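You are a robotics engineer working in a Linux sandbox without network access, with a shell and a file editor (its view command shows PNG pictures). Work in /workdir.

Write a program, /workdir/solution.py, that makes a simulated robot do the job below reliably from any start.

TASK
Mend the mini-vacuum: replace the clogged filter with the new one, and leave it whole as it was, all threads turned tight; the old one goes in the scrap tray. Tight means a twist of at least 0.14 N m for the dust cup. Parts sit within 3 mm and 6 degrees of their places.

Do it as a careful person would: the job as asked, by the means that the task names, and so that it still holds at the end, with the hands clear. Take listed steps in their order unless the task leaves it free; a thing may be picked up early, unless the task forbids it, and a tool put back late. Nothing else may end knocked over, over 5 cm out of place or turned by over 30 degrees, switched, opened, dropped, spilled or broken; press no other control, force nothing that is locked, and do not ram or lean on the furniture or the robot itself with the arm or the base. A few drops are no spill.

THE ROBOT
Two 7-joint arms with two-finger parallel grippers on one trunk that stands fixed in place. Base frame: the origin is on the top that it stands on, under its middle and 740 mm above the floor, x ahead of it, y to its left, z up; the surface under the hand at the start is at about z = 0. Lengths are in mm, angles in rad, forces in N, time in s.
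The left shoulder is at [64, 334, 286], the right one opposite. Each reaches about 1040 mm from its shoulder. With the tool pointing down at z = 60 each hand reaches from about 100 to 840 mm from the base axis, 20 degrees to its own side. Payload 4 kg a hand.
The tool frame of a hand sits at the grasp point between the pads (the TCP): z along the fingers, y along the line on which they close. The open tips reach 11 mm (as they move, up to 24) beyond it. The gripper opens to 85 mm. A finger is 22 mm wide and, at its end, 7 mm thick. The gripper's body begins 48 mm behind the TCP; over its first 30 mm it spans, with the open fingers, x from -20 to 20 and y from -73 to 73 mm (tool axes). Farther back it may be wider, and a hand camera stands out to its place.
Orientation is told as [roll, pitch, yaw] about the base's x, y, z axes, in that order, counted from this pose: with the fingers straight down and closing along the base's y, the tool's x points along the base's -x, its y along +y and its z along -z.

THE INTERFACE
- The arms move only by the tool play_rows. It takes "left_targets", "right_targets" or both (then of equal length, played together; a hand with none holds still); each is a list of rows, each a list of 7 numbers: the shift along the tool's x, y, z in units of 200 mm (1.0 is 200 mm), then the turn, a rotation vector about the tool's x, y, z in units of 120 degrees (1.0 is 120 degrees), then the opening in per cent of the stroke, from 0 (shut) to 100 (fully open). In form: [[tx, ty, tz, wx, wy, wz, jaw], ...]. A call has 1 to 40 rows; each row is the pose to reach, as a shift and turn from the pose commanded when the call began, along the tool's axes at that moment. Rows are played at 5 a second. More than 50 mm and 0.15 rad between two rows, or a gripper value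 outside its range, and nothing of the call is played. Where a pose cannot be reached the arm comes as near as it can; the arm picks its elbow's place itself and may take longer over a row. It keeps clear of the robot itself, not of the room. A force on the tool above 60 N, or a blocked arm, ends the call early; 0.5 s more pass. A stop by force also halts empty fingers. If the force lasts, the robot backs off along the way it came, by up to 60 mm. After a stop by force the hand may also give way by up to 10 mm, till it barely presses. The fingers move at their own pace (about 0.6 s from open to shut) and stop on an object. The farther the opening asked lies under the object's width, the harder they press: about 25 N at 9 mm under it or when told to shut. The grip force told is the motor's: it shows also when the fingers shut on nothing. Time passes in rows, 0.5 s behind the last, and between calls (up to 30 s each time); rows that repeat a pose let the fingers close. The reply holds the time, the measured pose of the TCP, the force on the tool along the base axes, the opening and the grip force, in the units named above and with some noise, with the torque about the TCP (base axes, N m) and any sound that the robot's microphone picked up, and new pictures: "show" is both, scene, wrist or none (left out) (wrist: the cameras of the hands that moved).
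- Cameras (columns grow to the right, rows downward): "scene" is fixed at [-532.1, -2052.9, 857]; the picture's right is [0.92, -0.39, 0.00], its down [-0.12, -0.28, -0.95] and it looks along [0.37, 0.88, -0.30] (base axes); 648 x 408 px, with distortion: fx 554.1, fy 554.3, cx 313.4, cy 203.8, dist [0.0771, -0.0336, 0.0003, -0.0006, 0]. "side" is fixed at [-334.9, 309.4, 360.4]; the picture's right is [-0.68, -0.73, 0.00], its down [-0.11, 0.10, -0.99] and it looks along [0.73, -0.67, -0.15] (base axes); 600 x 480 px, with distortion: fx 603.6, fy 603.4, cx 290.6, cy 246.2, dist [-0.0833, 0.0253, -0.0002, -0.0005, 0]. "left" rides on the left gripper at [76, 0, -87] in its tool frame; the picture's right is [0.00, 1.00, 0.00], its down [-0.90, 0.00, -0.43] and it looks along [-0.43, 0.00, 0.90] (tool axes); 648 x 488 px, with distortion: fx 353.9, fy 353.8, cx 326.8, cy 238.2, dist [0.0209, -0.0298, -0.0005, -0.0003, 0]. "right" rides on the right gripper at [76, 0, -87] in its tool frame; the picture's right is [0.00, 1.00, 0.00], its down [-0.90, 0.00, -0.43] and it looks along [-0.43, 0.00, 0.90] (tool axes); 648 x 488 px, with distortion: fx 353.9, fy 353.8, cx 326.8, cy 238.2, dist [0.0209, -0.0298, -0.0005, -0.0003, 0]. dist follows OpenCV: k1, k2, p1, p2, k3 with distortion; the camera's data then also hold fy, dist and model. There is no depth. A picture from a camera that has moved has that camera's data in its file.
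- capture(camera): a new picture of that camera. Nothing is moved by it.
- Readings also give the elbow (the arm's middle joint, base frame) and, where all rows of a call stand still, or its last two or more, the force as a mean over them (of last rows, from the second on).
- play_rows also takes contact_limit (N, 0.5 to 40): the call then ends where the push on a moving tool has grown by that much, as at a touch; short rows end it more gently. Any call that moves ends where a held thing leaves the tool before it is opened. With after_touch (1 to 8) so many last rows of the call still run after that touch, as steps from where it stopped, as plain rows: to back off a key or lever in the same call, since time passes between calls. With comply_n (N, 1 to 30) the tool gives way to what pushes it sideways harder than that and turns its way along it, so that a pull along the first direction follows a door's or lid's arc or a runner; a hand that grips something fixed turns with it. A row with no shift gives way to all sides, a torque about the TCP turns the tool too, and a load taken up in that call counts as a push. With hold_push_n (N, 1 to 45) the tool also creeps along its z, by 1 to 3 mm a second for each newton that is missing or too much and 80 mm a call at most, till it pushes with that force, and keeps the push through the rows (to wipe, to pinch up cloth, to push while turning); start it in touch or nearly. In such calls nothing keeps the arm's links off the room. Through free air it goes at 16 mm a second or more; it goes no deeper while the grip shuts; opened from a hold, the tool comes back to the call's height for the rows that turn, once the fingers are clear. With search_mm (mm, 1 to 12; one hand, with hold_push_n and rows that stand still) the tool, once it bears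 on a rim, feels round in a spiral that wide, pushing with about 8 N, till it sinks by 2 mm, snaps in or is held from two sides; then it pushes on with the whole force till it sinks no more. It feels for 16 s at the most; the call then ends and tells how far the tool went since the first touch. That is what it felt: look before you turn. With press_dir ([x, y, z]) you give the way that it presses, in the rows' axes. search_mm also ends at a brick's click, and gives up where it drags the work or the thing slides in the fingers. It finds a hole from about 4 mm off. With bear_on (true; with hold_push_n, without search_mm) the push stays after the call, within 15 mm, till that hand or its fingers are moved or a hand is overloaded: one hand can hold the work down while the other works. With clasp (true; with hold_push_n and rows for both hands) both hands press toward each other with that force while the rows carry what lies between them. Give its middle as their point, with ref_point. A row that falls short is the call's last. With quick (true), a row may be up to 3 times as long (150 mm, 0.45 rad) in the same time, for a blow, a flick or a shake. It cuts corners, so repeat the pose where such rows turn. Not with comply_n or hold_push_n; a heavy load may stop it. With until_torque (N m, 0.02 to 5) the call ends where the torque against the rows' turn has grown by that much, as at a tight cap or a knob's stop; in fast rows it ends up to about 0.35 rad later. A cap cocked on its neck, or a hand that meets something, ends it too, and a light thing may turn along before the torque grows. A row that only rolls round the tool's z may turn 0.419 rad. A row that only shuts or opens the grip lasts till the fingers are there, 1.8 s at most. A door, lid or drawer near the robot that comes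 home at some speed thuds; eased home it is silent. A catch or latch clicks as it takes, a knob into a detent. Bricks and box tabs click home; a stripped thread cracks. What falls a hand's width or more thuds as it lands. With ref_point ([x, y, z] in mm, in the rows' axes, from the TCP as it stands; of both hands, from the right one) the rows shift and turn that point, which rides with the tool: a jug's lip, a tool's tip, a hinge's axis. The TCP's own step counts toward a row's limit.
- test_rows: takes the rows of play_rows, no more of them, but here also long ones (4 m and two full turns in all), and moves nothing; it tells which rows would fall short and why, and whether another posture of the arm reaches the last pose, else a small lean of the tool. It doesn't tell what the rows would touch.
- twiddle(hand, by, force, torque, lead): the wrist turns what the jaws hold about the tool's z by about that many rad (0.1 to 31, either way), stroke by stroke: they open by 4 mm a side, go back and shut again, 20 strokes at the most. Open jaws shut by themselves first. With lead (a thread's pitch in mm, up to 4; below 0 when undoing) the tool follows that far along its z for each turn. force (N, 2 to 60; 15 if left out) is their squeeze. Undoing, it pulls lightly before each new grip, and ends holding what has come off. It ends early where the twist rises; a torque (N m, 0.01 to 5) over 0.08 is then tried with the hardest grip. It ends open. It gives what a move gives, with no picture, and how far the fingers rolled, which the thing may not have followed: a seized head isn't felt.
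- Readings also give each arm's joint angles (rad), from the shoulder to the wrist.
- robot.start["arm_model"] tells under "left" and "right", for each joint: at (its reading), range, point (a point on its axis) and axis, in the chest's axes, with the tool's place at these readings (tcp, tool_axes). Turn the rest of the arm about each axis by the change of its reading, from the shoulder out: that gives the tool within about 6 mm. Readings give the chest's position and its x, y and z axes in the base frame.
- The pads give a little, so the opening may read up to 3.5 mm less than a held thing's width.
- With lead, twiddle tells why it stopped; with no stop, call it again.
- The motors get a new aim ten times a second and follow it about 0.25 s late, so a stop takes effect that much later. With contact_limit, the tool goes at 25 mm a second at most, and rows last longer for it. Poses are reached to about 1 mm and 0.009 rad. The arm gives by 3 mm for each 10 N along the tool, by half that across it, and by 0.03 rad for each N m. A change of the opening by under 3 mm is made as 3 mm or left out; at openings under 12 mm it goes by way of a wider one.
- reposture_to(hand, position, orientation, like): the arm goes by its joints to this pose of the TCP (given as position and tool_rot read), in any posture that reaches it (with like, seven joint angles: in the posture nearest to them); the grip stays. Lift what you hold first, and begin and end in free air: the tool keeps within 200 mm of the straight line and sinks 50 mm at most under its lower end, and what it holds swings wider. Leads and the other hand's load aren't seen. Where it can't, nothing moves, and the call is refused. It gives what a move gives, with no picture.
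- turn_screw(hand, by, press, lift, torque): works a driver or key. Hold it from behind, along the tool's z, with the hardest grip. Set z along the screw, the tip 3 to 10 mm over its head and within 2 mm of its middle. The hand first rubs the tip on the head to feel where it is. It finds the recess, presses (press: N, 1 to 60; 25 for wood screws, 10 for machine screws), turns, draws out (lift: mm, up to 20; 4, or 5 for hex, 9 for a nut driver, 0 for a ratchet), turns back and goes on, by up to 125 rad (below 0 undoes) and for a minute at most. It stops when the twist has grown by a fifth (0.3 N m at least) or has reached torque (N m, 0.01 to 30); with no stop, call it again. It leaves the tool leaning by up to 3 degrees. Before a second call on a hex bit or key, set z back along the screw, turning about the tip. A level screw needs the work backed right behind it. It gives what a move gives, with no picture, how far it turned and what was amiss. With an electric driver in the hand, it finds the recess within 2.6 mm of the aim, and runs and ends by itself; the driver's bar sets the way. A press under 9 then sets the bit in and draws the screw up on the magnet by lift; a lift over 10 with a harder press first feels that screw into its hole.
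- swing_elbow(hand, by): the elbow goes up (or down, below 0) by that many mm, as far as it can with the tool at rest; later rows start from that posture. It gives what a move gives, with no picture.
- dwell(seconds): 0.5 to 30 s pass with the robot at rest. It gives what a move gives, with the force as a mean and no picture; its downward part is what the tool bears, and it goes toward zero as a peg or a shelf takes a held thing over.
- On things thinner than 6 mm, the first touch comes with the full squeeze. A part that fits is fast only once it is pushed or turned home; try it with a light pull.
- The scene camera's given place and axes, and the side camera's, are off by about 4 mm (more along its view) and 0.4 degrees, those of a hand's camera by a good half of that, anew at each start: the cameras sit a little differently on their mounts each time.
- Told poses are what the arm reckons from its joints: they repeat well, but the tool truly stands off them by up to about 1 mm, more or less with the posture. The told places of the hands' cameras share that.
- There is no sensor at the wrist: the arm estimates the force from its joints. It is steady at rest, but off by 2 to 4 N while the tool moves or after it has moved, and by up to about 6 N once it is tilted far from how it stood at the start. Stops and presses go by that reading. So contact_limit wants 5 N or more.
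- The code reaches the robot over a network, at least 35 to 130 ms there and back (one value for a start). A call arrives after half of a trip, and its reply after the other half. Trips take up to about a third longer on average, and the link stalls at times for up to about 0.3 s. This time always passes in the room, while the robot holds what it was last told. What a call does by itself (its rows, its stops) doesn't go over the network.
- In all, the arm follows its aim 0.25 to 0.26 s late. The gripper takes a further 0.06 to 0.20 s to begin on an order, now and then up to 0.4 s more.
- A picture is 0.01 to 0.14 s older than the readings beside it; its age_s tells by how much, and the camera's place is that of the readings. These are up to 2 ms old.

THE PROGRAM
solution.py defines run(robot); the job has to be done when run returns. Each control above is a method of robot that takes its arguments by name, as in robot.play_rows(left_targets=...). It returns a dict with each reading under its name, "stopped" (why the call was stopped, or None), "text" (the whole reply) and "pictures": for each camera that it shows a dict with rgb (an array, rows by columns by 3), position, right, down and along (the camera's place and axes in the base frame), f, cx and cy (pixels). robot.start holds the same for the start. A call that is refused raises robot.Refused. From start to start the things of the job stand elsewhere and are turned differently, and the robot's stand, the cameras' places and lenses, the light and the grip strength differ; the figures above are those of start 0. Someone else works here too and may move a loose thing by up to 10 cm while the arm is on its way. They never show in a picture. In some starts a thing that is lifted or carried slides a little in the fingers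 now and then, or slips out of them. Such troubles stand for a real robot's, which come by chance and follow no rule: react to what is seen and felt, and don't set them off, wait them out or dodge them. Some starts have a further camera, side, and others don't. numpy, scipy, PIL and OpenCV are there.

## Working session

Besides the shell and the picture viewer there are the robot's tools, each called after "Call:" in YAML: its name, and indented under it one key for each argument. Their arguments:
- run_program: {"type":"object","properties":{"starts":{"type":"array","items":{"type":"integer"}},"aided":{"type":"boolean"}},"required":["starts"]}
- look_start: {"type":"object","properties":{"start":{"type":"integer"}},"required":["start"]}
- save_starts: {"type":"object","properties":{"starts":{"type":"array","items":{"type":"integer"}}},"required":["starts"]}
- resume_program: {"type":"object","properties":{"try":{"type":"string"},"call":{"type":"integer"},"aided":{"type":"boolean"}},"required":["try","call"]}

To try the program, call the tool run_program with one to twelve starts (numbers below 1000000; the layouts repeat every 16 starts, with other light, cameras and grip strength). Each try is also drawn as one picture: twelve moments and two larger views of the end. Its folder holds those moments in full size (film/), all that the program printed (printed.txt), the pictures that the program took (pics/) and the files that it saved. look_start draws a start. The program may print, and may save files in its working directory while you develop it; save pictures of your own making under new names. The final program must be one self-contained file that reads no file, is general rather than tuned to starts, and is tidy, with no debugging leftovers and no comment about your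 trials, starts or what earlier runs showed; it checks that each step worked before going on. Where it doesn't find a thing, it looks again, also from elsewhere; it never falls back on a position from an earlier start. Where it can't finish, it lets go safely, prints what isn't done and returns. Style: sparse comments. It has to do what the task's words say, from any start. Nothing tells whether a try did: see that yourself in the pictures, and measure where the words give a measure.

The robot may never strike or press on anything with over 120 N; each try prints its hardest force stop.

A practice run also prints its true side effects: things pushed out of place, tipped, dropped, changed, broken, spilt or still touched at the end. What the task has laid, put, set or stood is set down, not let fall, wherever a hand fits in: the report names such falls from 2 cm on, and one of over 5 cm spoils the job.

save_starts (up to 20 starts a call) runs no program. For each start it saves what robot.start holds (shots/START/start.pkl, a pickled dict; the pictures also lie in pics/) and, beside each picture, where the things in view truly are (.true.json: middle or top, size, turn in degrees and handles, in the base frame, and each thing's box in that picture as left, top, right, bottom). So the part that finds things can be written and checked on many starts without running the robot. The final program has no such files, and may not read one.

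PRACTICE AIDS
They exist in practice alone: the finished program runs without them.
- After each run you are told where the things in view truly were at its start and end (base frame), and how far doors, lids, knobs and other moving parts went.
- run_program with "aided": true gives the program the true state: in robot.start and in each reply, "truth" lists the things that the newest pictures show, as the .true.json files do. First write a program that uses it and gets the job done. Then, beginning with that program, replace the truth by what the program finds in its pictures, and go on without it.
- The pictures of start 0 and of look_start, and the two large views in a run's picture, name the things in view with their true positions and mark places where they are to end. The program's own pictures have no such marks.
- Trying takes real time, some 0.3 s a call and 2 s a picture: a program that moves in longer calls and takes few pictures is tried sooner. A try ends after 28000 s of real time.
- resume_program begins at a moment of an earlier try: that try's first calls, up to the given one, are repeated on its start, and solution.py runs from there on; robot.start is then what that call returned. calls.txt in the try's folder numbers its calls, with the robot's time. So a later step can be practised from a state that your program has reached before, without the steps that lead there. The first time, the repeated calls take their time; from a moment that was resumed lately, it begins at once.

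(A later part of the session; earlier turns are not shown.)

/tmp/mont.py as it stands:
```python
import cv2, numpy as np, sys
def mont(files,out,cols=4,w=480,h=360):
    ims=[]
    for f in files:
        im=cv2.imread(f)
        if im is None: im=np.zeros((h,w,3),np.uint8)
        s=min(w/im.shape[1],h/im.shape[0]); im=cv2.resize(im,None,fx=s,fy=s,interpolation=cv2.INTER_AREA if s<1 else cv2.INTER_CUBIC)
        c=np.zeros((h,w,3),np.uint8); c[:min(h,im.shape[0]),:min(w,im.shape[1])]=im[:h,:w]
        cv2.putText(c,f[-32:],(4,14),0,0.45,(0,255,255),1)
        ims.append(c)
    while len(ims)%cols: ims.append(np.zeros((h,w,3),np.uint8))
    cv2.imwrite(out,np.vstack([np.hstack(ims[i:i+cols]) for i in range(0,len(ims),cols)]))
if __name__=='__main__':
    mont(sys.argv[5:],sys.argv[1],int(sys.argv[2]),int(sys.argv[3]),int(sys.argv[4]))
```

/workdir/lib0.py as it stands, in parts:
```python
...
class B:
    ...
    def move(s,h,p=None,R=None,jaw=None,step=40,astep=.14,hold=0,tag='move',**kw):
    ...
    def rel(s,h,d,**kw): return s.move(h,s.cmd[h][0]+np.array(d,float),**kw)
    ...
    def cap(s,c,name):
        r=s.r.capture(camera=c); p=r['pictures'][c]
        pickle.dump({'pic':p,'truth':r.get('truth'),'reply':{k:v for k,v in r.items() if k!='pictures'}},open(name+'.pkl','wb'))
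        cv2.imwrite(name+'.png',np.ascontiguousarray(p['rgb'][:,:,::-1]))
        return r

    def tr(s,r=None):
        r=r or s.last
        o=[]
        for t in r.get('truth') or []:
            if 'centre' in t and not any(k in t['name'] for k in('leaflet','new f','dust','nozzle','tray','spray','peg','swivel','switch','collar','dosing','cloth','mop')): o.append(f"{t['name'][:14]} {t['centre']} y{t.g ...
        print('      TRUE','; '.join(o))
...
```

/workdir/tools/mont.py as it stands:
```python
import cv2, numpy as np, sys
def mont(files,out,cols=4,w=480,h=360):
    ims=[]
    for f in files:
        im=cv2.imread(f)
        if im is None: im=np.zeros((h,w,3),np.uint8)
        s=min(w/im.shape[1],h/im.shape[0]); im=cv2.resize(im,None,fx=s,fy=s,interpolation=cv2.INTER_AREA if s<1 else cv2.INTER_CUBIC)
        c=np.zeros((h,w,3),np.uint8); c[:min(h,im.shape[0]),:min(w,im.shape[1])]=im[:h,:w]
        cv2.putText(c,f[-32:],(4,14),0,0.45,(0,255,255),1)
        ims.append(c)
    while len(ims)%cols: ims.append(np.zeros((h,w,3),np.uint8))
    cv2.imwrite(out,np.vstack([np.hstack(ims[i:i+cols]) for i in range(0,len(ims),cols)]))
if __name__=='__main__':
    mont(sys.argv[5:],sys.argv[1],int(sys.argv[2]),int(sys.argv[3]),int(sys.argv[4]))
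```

Call:
resume_program:
  try: "018_start0"
  call: 153
  aided: true

```text
start 0: the program ran to its end; ended at 335 s after 35 calls; force stops 0; side effects: none; picture: runs/020_start0/film.png
truly, at the start (base frame, mm): vacuum motor unit middle [230.0, -200.0, 69.0], turned -90.0 degrees; new filter middle [144.0, -363.0, 30.0], turned -21.0 degrees; dust cup middle [230.0, -200.0, 168.0], turned -90.0 degrees; crevice nozzle middle [230.0, -200.0, 227.0], turned -90.0 degrees; scrap top [274.0, -344.0, 4.0], turned -104.0 degrees; light switch rocker middle [685.0, -650.0, 453.0], turned to 7.0 degrees (shut -7.0, open 7.0); mophead leaflet middle [339.0, -660.0, 133.0], turned -90.0 degrees; green spray head middle [385.0, 9.0, 56.0], turned -90.0 degrees; blue spray head middle [310.0, 9.0, 56.0], turned -90.0 degrees; scrap tray middle [274.0, -344.0, 15.0], turned -104.0 degrees; yellow spray head middle [235.0, 9.0, 56.0], turned -90.0 degrees; vacuum leaflet middle [563.0, -239.0, 133.0], turned -90.0 degrees; peg board middle [310.0, 5.0, 26.0], turned -90.0 degrees; swivel post middle [120.0, -450.0, 28.0], turned 0.0 degrees
truly, at the end (base frame, mm): vacuum motor unit middle [230.0, -200.0, 69.0], turned -90.0 degrees; new filter middle [230.0, -201.0, 140.0], turned 21.0 degrees; foam sleeve middle [230.0, -200.0, 140.0], turned -60.0 degrees; mesh shroud middle [354.0, -111.0, 30.0], turned -50.0 degrees; dust cup middle [368.0, -237.0, 50.0], turned 11.0 degrees; crevice nozzle middle [368.0, -237.0, 109.0], turned 11.0 degrees; clogged filter middle [275.0, -343.0, 34.0], turned -140.0 degrees; scrap top [274.0, -344.0, 4.0], turned -104.0 degrees; yellow spray head middle [235.0, 9.0, 56.0], turned -90.0 degrees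; scrap tray middle [274.0, -344.0, 15.0], turned -104.0 degrees; blue spray head middle [310.0, 9.0, 56.0], turned -90.0 degrees; dosing cup middle [155.0, -5.0, 28.0], turned -90.0 degrees; green spray head middle [385.0, 9.0, 56.0], turned -90.0 degrees; peg board middle [310.0, 5.0, 26.0], turned -90.0 degrees; swivel post middle [120.0, -450.0, 28.0], turned 0.0 degrees; sprayer leaflet middle [569.0, 250.0, 133.0], turned -90.0 degrees
truly, parts that move: light switch rocker turns from -7 (shut) to 7 (open) degrees: 7 at the start, 7 to 7 on the way, 7 at the end
07] o=31.2 ff=1.5 q7=-0.049
[move] t=315.9 p=[199.4, -97.1, 40.4] r=[0.006, -0.011, -1.749] F=[-0.5, 0.4, 3.6] T=[0.02, -0.09, -0.03] o=48.0 ff=0.1 q7=-0.049
[jaw28] t=317.7 p=[199.4, -97.1, 40.7] r=[0.007, -0.011, -1.749] F=[-0.5, 0.5, 4.8] T=[0.04, -0.07, -0.07] o=29.2 ff=1.9 q7=-0.049
[move] t=319.0 p=[199.5, -96.6, 59.8] r=[0.007, -0.011, -1.75] F=[-0.2, 0.9, -0.6] T=[-0.16, 0.01, 0.08] o=29.2 ff=2.3 q7=-0.014
      TRUE vacuum motor u [230.0, -200.0, 69.0] y-90.0 t0; foam sleeve [200.0, -97.0, 41.0] y-55.0 t0; mesh shroud [354.0, -111.0, 30.0] y-50.0 t0; clogged filter [275.0, -343.0, 34.0] y-140.0 t0
[move] t=320.4 p=[199.7, -97.3, 40.1] r=[0.007, -0.004, -1.749] F=[-1.5, 0.7, 2.7] T=[-0.08, -0.2, -0.19] o=29.2 ff=2.4 q7=-0.051
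[move] t=321.7 p=[199.6, -97.3, 40.0] r=[0.007, -0.004, -1.749] F=[-1.8, 1.1, 1.8] T=[-0.15, -0.2, -0.2] o=48.4 ff=0.0 q7=-0.051
[move] t=323.3 p=[199.5, -97.3, 40.2] r=[0.007, -0.004, -1.749] F=[-2.0, 1.0, 2.6] T=[-0.16, -0.2, -0.2] o=32.4 ff=2.2 q7=-0.051
[move] t=325.5 p=[199.7, -97.2, 240.4] r=[0.009, -0.002, -1.749] F=[-0.3, 3.1, 1.4] T=[-0.53, -0.01, -0.17] o=32.4 ff=1.8 q7=0.353
[move] t=327.3 p=[229.3, -199.5, 239.9] r=[0.007, -0.002, -1.749] F=[-0.5, 0.9, 1.4] T=[-0.31, 0.04, -0.06] o=32.0 ff=1.5 q7=0.787
      TRUE vacuum motor u [230.0, -200.0, 69.0] y-90.0 t0; foam sleeve [230.0, -199.0, 220.0] y-55.0 t0; mesh shroud [354.0, -111.0, 30.0] y-50.0 t0; clogged filter [275.0, -343.0, 34.0] y-140.0 t0
[move] t=329.0 p=[229.3, -199.8, 213.9] r=[0.005, -0.005, -1.749] F=[1.7, 0.6, 2.6] T=[-0.07, 0.27, -0.15] o=32.0 ff=1.9 q7=0.771
[move] t=331.0 p=[230.0, -200.1, 195.9] r=[0.005, -0.004, -1.749] F=[-0.4, 1.4, 3.5] T=[-0.39, -0.01, -0.08] o=32.0 ff=1.5 q7=0.759
       ['stopped in row 8 (right hand): the held thing left the tool; the commanded pose is now the measured one']
      TRUE vacuum motor u [230.0, -200.0, 69.0] y-90.0 t0; foam sleeve [230.0, -200.0, 177.0] y-55.0 t2; mesh shroud [354.0, -111.0, 30.0] y-50.0 t0; clogged filter [275.0, -343.0, 34.0] y-140.0 t0
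[move] t=333.0 p=[230.0, -200.0, 195.6] r=[0.007, -0.004, -1.749] F=[-0.5, 1.6, 1.9] T=[-0.39, -0.04, -0.06] o=54.0 ff=0.1 q7=0.757
[move] t=334.4 p=[230.0, -200.3, 266.3] r=[0.009, -0.002, -1.749] F=[-1.1, 0.8, -1.5] T=[-0.19, -0.12, -0.06] o=54.0 ff=0.0 q7=0.801
      TRUE vacuum motor u [230.0, -200.0, 69.0] y-90.0 t0; foam sleeve [230.0, -200.0, 140.0] y-60.0 t0; mesh shroud [354.0, -111.0, 30.0] y-50.0 t0; clogged filter [275.0, -343.0, 34.0] y-140.0 t0
```

```bash
cd /workdir; cut -c1-250 runs/020_start0/printed.txt | sed 's/vacuum motor[^;]*; //'; cd runs/020_start0; python3 ../../tools/mont.py ../../view/a.png 4 486 366 r33.5.png r32.5.png r31.5.png r30.png r28.png over.png in.png out.png
```

```text
[jaw33.5] t=294.8 p=[199.8, -97.0, 40.0] r=[0.007, -0.005, -1.751] F=[0.8, 1.6, 1.6] T=[-0.2, 0.07, -0.04] o=33.6 ff=0.0 q7=-0.044
       ['stopped in row 4 (right hand): the held thing left the tool; the commanded pose is now the measured one']
[move] t=296.0 p=[199.8, -96.8, 60.1] r=[0.007, -0.005, -1.751] F=[-1.4, 1.7, 2.8] T=[-0.36, -0.21, -0.1] o=34.4 ff=1.5 q7=-0.009
      TRUE foam sleeve [200.0, -97.0, 42.0] y-54.0 t0 [36.0, 36.0, 44.0]; mesh shroud [354.0, -111.0, 30.0] y-50.0 t0 [43.0, 43.0, 60.0]; clogged filter [275.0, -343.0, 34.0] y-140.0
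[move] t=297.4 p=[199.5, -97.7, 40.0] r=[0.007, -0.007, -1.751] F=[0.2, -0.8, 2.1] T=[0.17, 0.12, -0.08] o=34.0 ff=1.0 q7=-0.045
[move] t=298.6 p=[199.6, -97.4, 39.9] r=[0.007, -0.007, -1.751] F=[0.3, 0.6, 2.6] T=[-0.13, 0.08, -0.12] o=48.0 ff=0.0 q7=-0.045
[jaw32.5] t=300.4 p=[199.6, -97.4, 40.1] r=[0.007, -0.007, -1.751] F=[0.2, 0.5, 2.9] T=[-0.13, 0.09, -0.12] o=33.2 ff=2.1 q7=-0.045
[move] t=301.6 p=[199.9, -96.9, 60.3] r=[0.007, -0.005, -1.75] F=[-0.3, 1.5, 1.7] T=[-0.3, 0.0, -0.13] o=32.8 ff=2.1 q7=-0.01
      TRUE foam sleeve [200.0, -97.0, 41.0] y-55.0 t0; mesh shroud [354.0, -111.0, 30.0] y-50.0 t0; clogged filter [275.0, -343.0, 34.0] y-140.0 t0
[move] t=303.0 p=[199.6, -97.3, 40.2] r=[0.005, -0.007, -1.75] F=[-1.7, -0.3, 2.7] T=[-0.2, -0.33, -0.11] o=32.8 ff=1.7 q7=-0.045
[move] t=304.2 p=[199.6, -97.3, 40.1] r=[0.007, -0.009, -1.751] F=[-1.4, 0.4, 1.2] T=[-0.18, -0.27, -0.09] o=48.8 ff=0.0 q7=-0.045
[jaw31.5] t=305.8 p=[199.5, -97.3, 40.3] r=[0.007, -0.009, -1.751] F=[-1.6, 0.3, 1.9] T=[-0.18, -0.29, -0.08] o=32.4 ff=2.6 q7=-0.045
[move] t=307.0 p=[199.5, -96.9, 59.9] r=[0.007, -0.007, -1.751] F=[-0.3, 2.4, 1.8] T=[-0.42, -0.06, -0.12] o=32.4 ff=1.9 q7=-0.012
      TRUE foam sleeve [200.0, -97.0, 41.0] y-55.0 t0; mesh shroud [354.0, -111.0, 30.0] y-50.0 t0; clogged filter [275.0, -343.0, 34.0] y-140.0 t0
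[move] t=308.4 p=[199.5, -97.6, 40.3] r=[0.005, -0.008, -1.751] F=[0.3, 0.7, 4.3] T=[-0.14, 0.01, -0.19] o=32.4 ff=1.8 q7=-0.047
[move] t=309.8 p=[199.5, -97.5, 40.3] r=[0.005, -0.008, -1.751] F=[0.0, 1.2, 2.4] T=[-0.15, -0.01, -0.17] o=48.4 ff=0.0 q7=-0.047
[jaw30] t=311.9 p=[199.5, -97.5, 40.6] r=[0.005, -0.008, -1.751] F=[0.1, 1.4, 2.8] T=[-0.13, -0.01, -0.18] o=31.2 ff=2.4 q7=-0.047
[move] t=313.1 p=[199.2, -97.0, 60.6] r=[0.007, -0.009, -1.751] F=[-0.1, 1.7, 1.0] T=[-0.32, 0.16, -0.24] o=31.2 ff=1.8 q7=-0.014
      TRUE foam sleeve [199.0, -98.0, 42.0] y-55.0 t0; mesh shroud [354.0, -111.0, 30.0] y-50.0 t0; clogged filter [275.0, -343.0, 34.0] y-140.0 t0
[move] t=314.5 p=[199.2, -97.6, 40.2] r=[0.006, -0.011, -1.749] F=[-0.8, 0.8, 4.0] T=[-0.12, 0.03, -0.07] o=31.2 ff=1.5 q7=-0.049
[move] t=315.9 p=[199.4, -97.1, 40.4] r=[0.006, -0.011, -1.749] F=[-0.5, 0.4, 3.6] T=[0.02, -0.09, -0.03] o=48.0 ff=0.1 q7=-0.049
[jaw28] t=317.7 p=[199.4, -97.1, 40.7] r=[0.007, -0.011, -1.749] F=[-0.5, 0.5, 4.8] T=[0.04, -0.07, -0.07] o=29.2 ff=1.9 q7=-0.049
[move] t=319.0 p=[199.5, -96.6, 59.8] r=[0.007, -0.011, -1.75] F=[-0.2, 0.9, -0.6] T=[-0.16, 0.01, 0.08] o=29.2 ff=2.3 q7=-0.014
      TRUE foam sleeve [200.0, -97.0, 41.0] y-55.0 t0; mesh shroud [354.0, -111.0, 30.0] y-50.0 t0; clogged filter [275.0, -343.0, 34.0] y-140.0 t0
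[move] t=320.4 p=[199.7, -97.3, 40.1] r=[0.007, -0.004, -1.749] F=[-1.5, 0.7, 2.7] T=[-0.08, -0.2, -0.19] o=29.2 ff=2.4 q7=-0.051
[move] t=321.7 p=[199.6, -97.3, 40.0] r=[0.007, -0.004, -1.749] F=[-1.8, 1.1, 1.8] T=[-0.15, -0.2, -0.2] o=48.4 ff=0.0 q7=-0.051
[move] t=323.3 p=[199.5, -97.3, 40.2] r=[0.007, -0.004, -1.749] F=[-2.0, 1.0, 2.6] T=[-0.16, -0.2, -0.2] o=32.4 ff=2.2 q7=-0.051
[move] t=325.5 p=[199.7, -97.2, 240.4] r=[0.009, -0.002, -1.749] F=[-0.3, 3.1, 1.4] T=[-0.53, -0.01, -0.17] o=32.4 ff=1.8 q7=0.353
[move] t=327.3 p=[229.3, -199.5, 239.9] r=[0.007, -0.002, -1.749] F=[-0.5, 0.9, 1.4] T=[-0.31, 0.04, -0.06] o=32.0 ff=1.5 q7=0.787
      TRUE foam sleeve [230.0, -199.0, 220.0] y-55.0 t0; mesh shroud [354.0, -111.0, 30.0] y-50.0 t0; clogged filter [275.0, -343.0, 34.0] y-140.0 t0
[move] t=329.0 p=[229.3, -199.8, 213.9] r=[0.005, -0.005, -1.749] F=[1.7, 0.6, 2.6] T=[-0.07, 0.27, -0.15] o=32.0 ff=1.9 q7=0.771
[move] t=331.0 p=[230.0, -200.1, 195.9] r=[0.005, -0.004, -1.749] F=[-0.4, 1.4, 3.5] T=[-0.39, -0.01, -0.08] o=32.0 ff=1.5 q7=0.759
       ['stopped in row 8 (right hand): the held thing left the tool; the commanded pose is now the measured one']
      TRUE foam sleeve [230.0, -200.0, 177.0] y-55.0 t2; mesh shroud [354.0, -111.0, 30.0] y-50.0 t0; clogged filter [275.0, -343.0, 34.0] y-140.0 t0
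[move] t=333.0 p=[230.0, -200.0, 195.6] r=[0.007, -0.004, -1.749] F=[-0.5, 1.6, 1.9] T=[-0.39, -0.04, -0.06] o=54.0 ff=0.1 q7=0.757
[move] t=334.4 p=[230.0, -200.3, 266.3] r=[0.009, -0.002, -1.749] F=[-1.1, 0.8, -1.5] T=[-0.19, -0.12, -0.06] o=54.0 ff=0.0 q7=0.801
      TRUE foam sleeve [230.0, -200.0, 140.0] y-60.0 t0; mesh shroud [354.0, -111.0, 30.0] y-50.0 t0; clogged filter [275.0, -343.0, 34.0] y-140.0 t0
```

View /workdir/view/a.png

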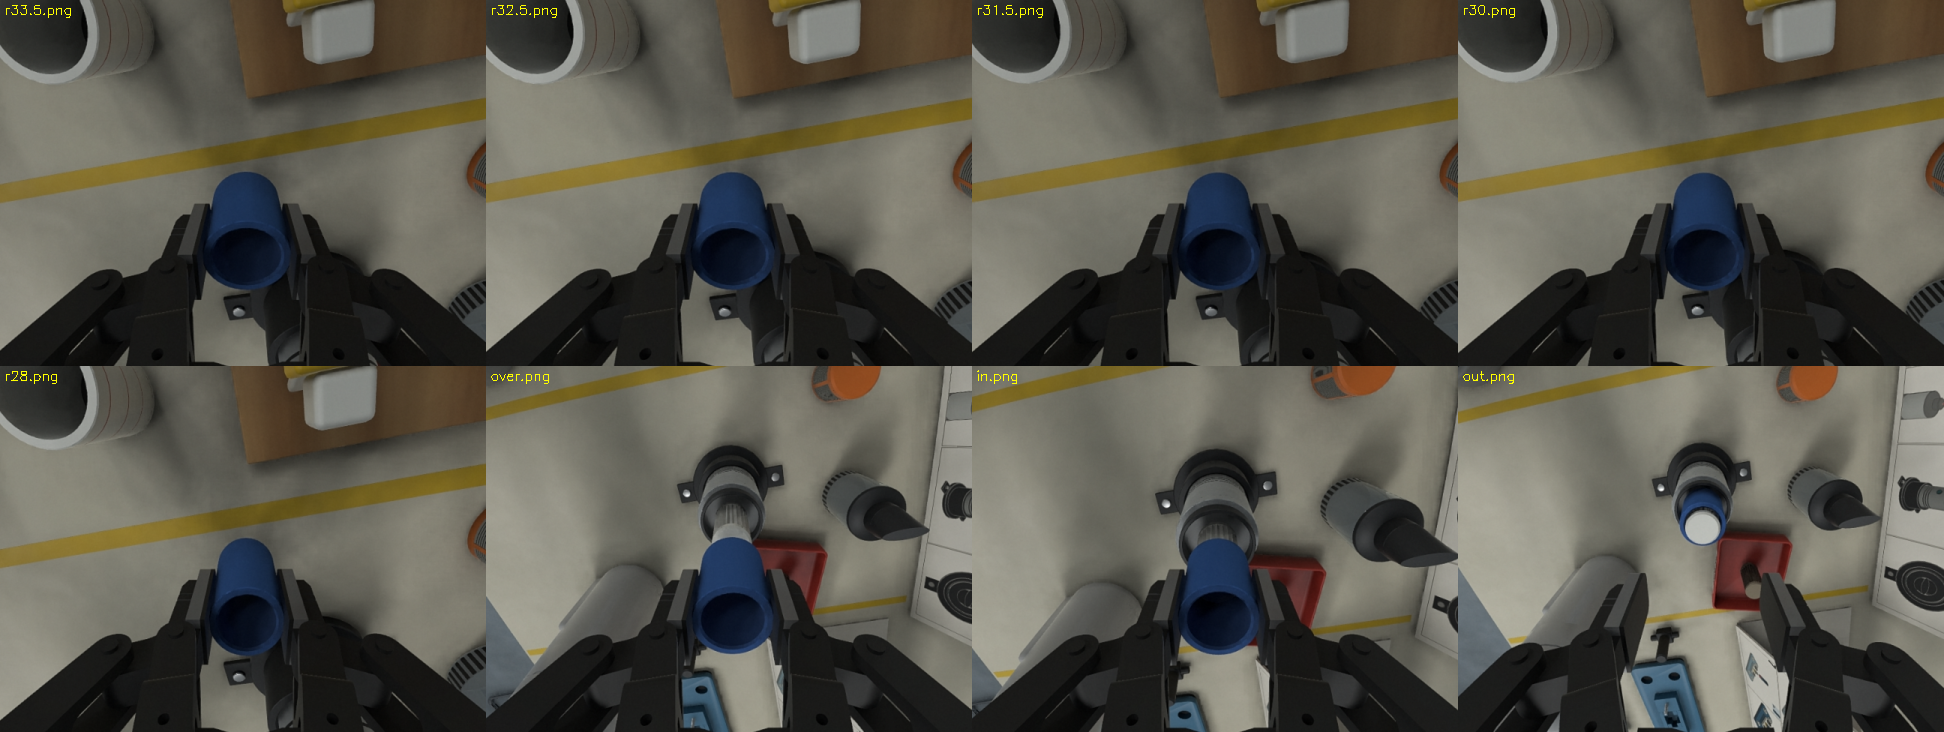

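```bash
cd /workdir; cat > ex.py <<'E'
def run(robot):
    b=B(robot); b.jaw['right']=54/.85
    C=np.array([230,-200,0.]); 
    b.move('right',jaw=32.5,hold=3)
    b.rel('right',[0,0,200],step=25)
    b.move('right',C+[0,0,220],step=25,hold=1)
    for j,off in ((None,0),(None,1.5),(28,0),(0,0)):
        if j is not None: b.move('right',jaw=j,hold=3,tag=f'jaw{j}')
        b.move('right',C+[off,0,216],step=25,hold=1)
        for k in range(4):
            r=b.move('right',C+[off,0,155],step=3,contact_limit=5)
            if not r['stopped'] or 'left the' not in r['stopped']: break
        b.tr(b.cap('right',f'in{j}_{off}'))
        b.move('right',C+[off,0,220],step=12)
    b.tr(b.cap('right','out'))
E
cat lib0.py ex.py > solution.py
```

```text
(no output)
```

Call:
resume_program:
  try: "018_start0"
  call: 153
  aided: true

```text
start 0: the program ran to its end; ended at 334 s after 22 calls; force stops 0; side effects: sv foam is still touched; picture: runs/021_start0/film.png
truly, at the start (base frame, mm): vacuum motor unit middle [230.0, -200.0, 69.0], turned -90.0 degrees; new filter middle [144.0, -363.0, 30.0], turned -21.0 degrees; dust cup middle [230.0, -200.0, 168.0], turned -90.0 degrees; crevice nozzle middle [230.0, -200.0, 227.0], turned -90.0 degrees; scrap top [274.0, -344.0, 4.0], turned -104.0 degrees; light switch rocker middle [685.0, -650.0, 453.0], turned to 7.0 degrees (shut -7.0, open 7.0); mophead leaflet middle [339.0, -660.0, 133.0], turned -90.0 degrees; green spray head middle [385.0, 9.0, 56.0], turned -90.0 degrees; blue spray head middle [310.0, 9.0, 56.0], turned -90.0 degrees; scrap tray middle [274.0, -344.0, 15.0], turned -104.0 degrees; yellow spray head middle [235.0, 9.0, 56.0], turned -90.0 degrees; vacuum leaflet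 middle [563.0, -239.0, 133.0], turned -90.0 degrees; peg board middle [310.0, 5.0, 26.0], turned -90.0 degrees; swivel post middle [120.0, -450.0, 28.0], turned 0.0 degrees
truly, at the end (base frame, mm): vacuum motor unit middle [230.0, -200.0, 69.0], turned -90.0 degrees; new filter middle [230.0, -200.0, 140.0], turned 18.0 degrees; foam sleeve middle [230.0, -200.0, 204.0], turned -55.0 degrees; mesh shroud middle [354.0, -111.0, 30.0], turned -50.0 degrees; dust cup middle [368.0, -237.0, 50.0], turned 11.0 degrees; crevice nozzle middle [368.0, -237.0, 109.0], turned 11.0 degrees; clogged filter middle [275.0, -343.0, 34.0], turned -140.0 degrees; scrap top [274.0, -344.0, 4.0], turned -104.0 degrees; scrap tray middle [274.0, -344.0, 15.0], turned -104.0 degrees; yellow spray head middle [235.0, 9.0, 56.0], turned -90.0 degrees; blue spray head middle [310.0, 9.0, 56.0], turned -90.0 degrees; dosing cup middle [155.0, -5.0, 28.0], turned -90.0 degrees; green spray head middle [385.0, 9.0, 56.0], turned -90.0 degrees; peg board middle [310.0, 5.0, 26.0], turned -90.0 degrees; swivel post middle [120.0, -450.0, 28.0], turned 0.0 degrees; vacuum leaflet middle [563.0, -239.0, 133.0], turned -90.0 degrees
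truly, parts that move: light switch rocker turns from -7 (shut) to 7 (open) degrees: 7 at the start, 7 to 7 on the way, 7 at the end
8] T=[-0.32, 0.08, -0.02] o=34.4 ff=3.9 q7=0.789
[move] t=312.7 p=[231.6, -200.0, 155.8] r=[-0.002, -0.003, -1.75] F=[-1.5, 1.6, 6.2] T=[-0.4, -0.29, 0.09] o=34.4 ff=4.0 q7=0.724
      TRUE vacuum motor u [230.0, -200.0, 69.0] y-90.0 t0; foam sleeve [232.0, -200.0, 140.0] y-55.0 t0; mesh shroud [354.0, -111.0, 30.0] y-50.0 t0; clogged filter [275.0, -343.0, 34.0] y-140.0 t0
[move] t=314.7 p=[230.5, -200.3, 219.9] r=[0.0, -0.002, -1.75] F=[-0.2, 0.0, 2.1] T=[-0.02, 0.0, -0.1] o=34.4 ff=4.5 q7=0.792
[jaw28] t=316.3 p=[230.4, -200.3, 219.5] r=[-0.002, -0.003, -1.75] F=[0.2, -0.1, 2.0] T=[0.0, 0.06, -0.09] o=34.4 ff=14.8 q7=0.791
[move] t=317.3 p=[229.3, -200.5, 215.9] r=[-0.002, -0.003, -1.75] F=[1.1, 0.0, 2.3] T=[0.05, 0.15, -0.16] o=34.4 ff=14.9 q7=0.789
[move] t=322.4 p=[229.5, -200.6, 156.0] r=[-0.002, -0.003, -1.75] F=[-0.4, 0.1, 3.1] T=[-0.07, -0.06, -0.08] o=34.4 ff=13.6 q7=0.723
       ["stopped in row 21 (right hand): the force on the tool changed by as much as was asked; the commanded pose now lies on the row's line, as far along as the tool got"]
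      TRUE vacuum motor u [230.0, -200.0, 69.0] y-90.0 t0; foam sleeve [230.0, -201.0, 140.0] y-55.0 t0; mesh shroud [354.0, -111.0, 30.0] y-50.0 t0; clogged filter [275.0, -343.0, 34.0] y-140.0 t0
[move] t=324.4 p=[230.3, -200.0, 220.1] r=[-0.002, -0.004, -1.753] F=[-0.1, 0.8, 0.8] T=[-0.18, 0.06, -0.11] o=34.4 ff=14.2 q7=0.791
[jaw0] t=325.8 p=[230.2, -199.7, 220.2] r=[-0.002, -0.004, -1.75] F=[-0.1, 0.8, 0.8] T=[-0.19, 0.04, -0.11] o=34.4 ff=24.1 q7=0.789
[move] t=326.9 p=[229.9, -199.7, 215.8] r=[-0.002, -0.004, -1.75] F=[0.2, 1.3, 1.2] T=[-0.25, -0.17, -0.11] o=34.4 ff=25.0 q7=0.785
[move] t=332.0 p=[230.0, -199.9, 156.1] r=[-0.002, -0.004, -1.75] F=[0.7, 0.8, 3.0] T=[-0.13, 0.22, -0.11] o=34.4 ff=24.1 q7=0.721
       ["stopped in row 21 (right hand): the force on the tool changed by as much as was asked; the commanded pose now lies on the row's line, as far along as the tool got"]
      TRUE vacuum motor u [230.0, -200.0, 69.0] y-90.0 t0; foam sleeve [230.0, -200.0, 140.0] y-55.0 t0; mesh shroud [354.0, -111.0, 30.0] y-50.0 t0; clogged filter [275.0, -343.0, 34.0] y-140.0 t0
[move] t=333.9 p=[229.5, -200.3, 220.5] r=[-0.002, -0.003, -1.752] F=[0.2, 2.3, 0.3] T=[-0.49, -0.05, -0.09] o=34.4 ff=23.7 q7=0.791
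      TRUE vacuum motor u [230.0, -200.0, 69.0] y-90.0 t0; foam sleeve [230.0, -200.0, 204.0] y-55.0 t0; mesh shroud [354.0, -111.0, 30.0] y-50.0 t0; clogged filter [275.0, -343.0, 34.0] y-140.0 t0
```

```bash
cd /workdir; cut -c1-250 runs/021_start0/printed.txt | sed 's/vacuum motor[^;]*; //;s/T=[^]]*]//;s/mesh shroud.*//'
```

```text
[move] t=294.8 p=[200.1, -97.0, 39.9] r=[-0.002, -0.003, -1.75] F=[1.2, 2.3, 1.1]  o=33.2 ff=1.7 q7=-0.031
       ['stopped in row 4 (right hand): the held thing left the tool; the commanded pose is now the measured one']
[move] t=297.0 p=[199.8, -97.3, 240.5] r=[0.0, -0.002, -1.75] F=[1.2, 0.6, 1.7]  o=33.2 ff=1.1 q7=0.361
[move] t=298.8 p=[229.6, -200.2, 220.1] r=[-0.002, -0.003, -1.75] F=[0.3, 1.5, 1.0]  o=33.2 ff=1.4 q7=0.791
[move] t=299.8 p=[229.9, -199.9, 216.3] r=[-0.002, -0.003, -1.75] F=[0.8, 0.6, 2.1]  o=33.2 ff=1.8 q7=0.785
[move] t=304.9 p=[230.1, -199.7, 158.0] r=[-0.002, -0.003, -1.75] F=[-0.8, 0.9, 1.1]  o=34.4 ff=4.9 q7=0.724
       ["stopped in row 21 (right hand): the force on the tool changed by as much as was asked; the commanded pose now lies on the row's line, as far along as the tool got"]
      TRUE foam sleeve [230.0, -200.0, 141.0] y-54.0 t0 [36.0, 36.0, 44.0]; 
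[move] t=306.9 p=[228.9, -200.2, 219.7] r=[0.0, -0.002, -1.75] F=[-0.5, 2.0, 1.3]  o=34.4 ff=4.1 q7=0.789
[move] t=307.9 p=[230.9, -200.4, 214.9] r=[-0.002, -0.003, -1.75] F=[-0.5, 1.2, 1.8]  o=34.4 ff=3.9 q7=0.789
[move] t=312.7 p=[231.6, -200.0, 155.8] r=[-0.002, -0.003, -1.75] F=[-1.5, 1.6, 6.2]  o=34.4 ff=4.0 q7=0.724
      TRUE foam sleeve [232.0, -200.0, 140.0] y-55.0 t0; 
[move] t=314.7 p=[230.5, -200.3, 219.9] r=[0.0, -0.002, -1.75] F=[-0.2, 0.0, 2.1]  o=34.4 ff=4.5 q7=0.792
[jaw28] t=316.3 p=[230.4, -200.3, 219.5] r=[-0.002, -0.003, -1.75] F=[0.2, -0.1, 2.0]  o=34.4 ff=14.8 q7=0.791
[move] t=317.3 p=[229.3, -200.5, 215.9] r=[-0.002, -0.003, -1.75] F=[1.1, 0.0, 2.3]  o=34.4 ff=14.9 q7=0.789
[move] t=322.4 p=[229.5, -200.6, 156.0] r=[-0.002, -0.003, -1.75] F=[-0.4, 0.1, 3.1]  o=34.4 ff=13.6 q7=0.723
       ["stopped in row 21 (right hand): the force on the tool changed by as much as was asked; the commanded pose now lies on the row's line, as far along as the tool got"]
      TRUE foam sleeve [230.0, -201.0, 140.0] y-55.0 t0; 
[move] t=324.4 p=[230.3, -200.0, 220.1] r=[-0.002, -0.004, -1.753] F=[-0.1, 0.8, 0.8]  o=34.4 ff=14.2 q7=0.791
[jaw0] t=325.8 p=[230.2, -199.7, 220.2] r=[-0.002, -0.004, -1.75] F=[-0.1, 0.8, 0.8]  o=34.4 ff=24.1 q7=0.789
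[move] t=326.9 p=[229.9, -199.7, 215.8] r=[-0.002, -0.004, -1.75] F=[0.2, 1.3, 1.2]  o=34.4 ff=25.0 q7=0.785
[move] t=332.0 p=[230.0, -199.9, 156.1] r=[-0.002, -0.004, -1.75] F=[0.7, 0.8, 3.0]  o=34.4 ff=24.1 q7=0.721
       ["stopped in row 21 (right hand): the force on the tool changed by as much as was asked; the commanded pose now lies on the row's line, as far along as the tool got"]
      TRUE foam sleeve [230.0, -200.0, 140.0] y-55.0 t0; 
[move] t=333.9 p=[229.5, -200.3, 220.5] r=[-0.002, -0.003, -1.752] F=[0.2, 2.3, 0.3]  o=34.4 ff=23.7 q7=0.791
      TRUE foam sleeve [230.0, -200.0, 204.0] y-55.0 t0; 
```

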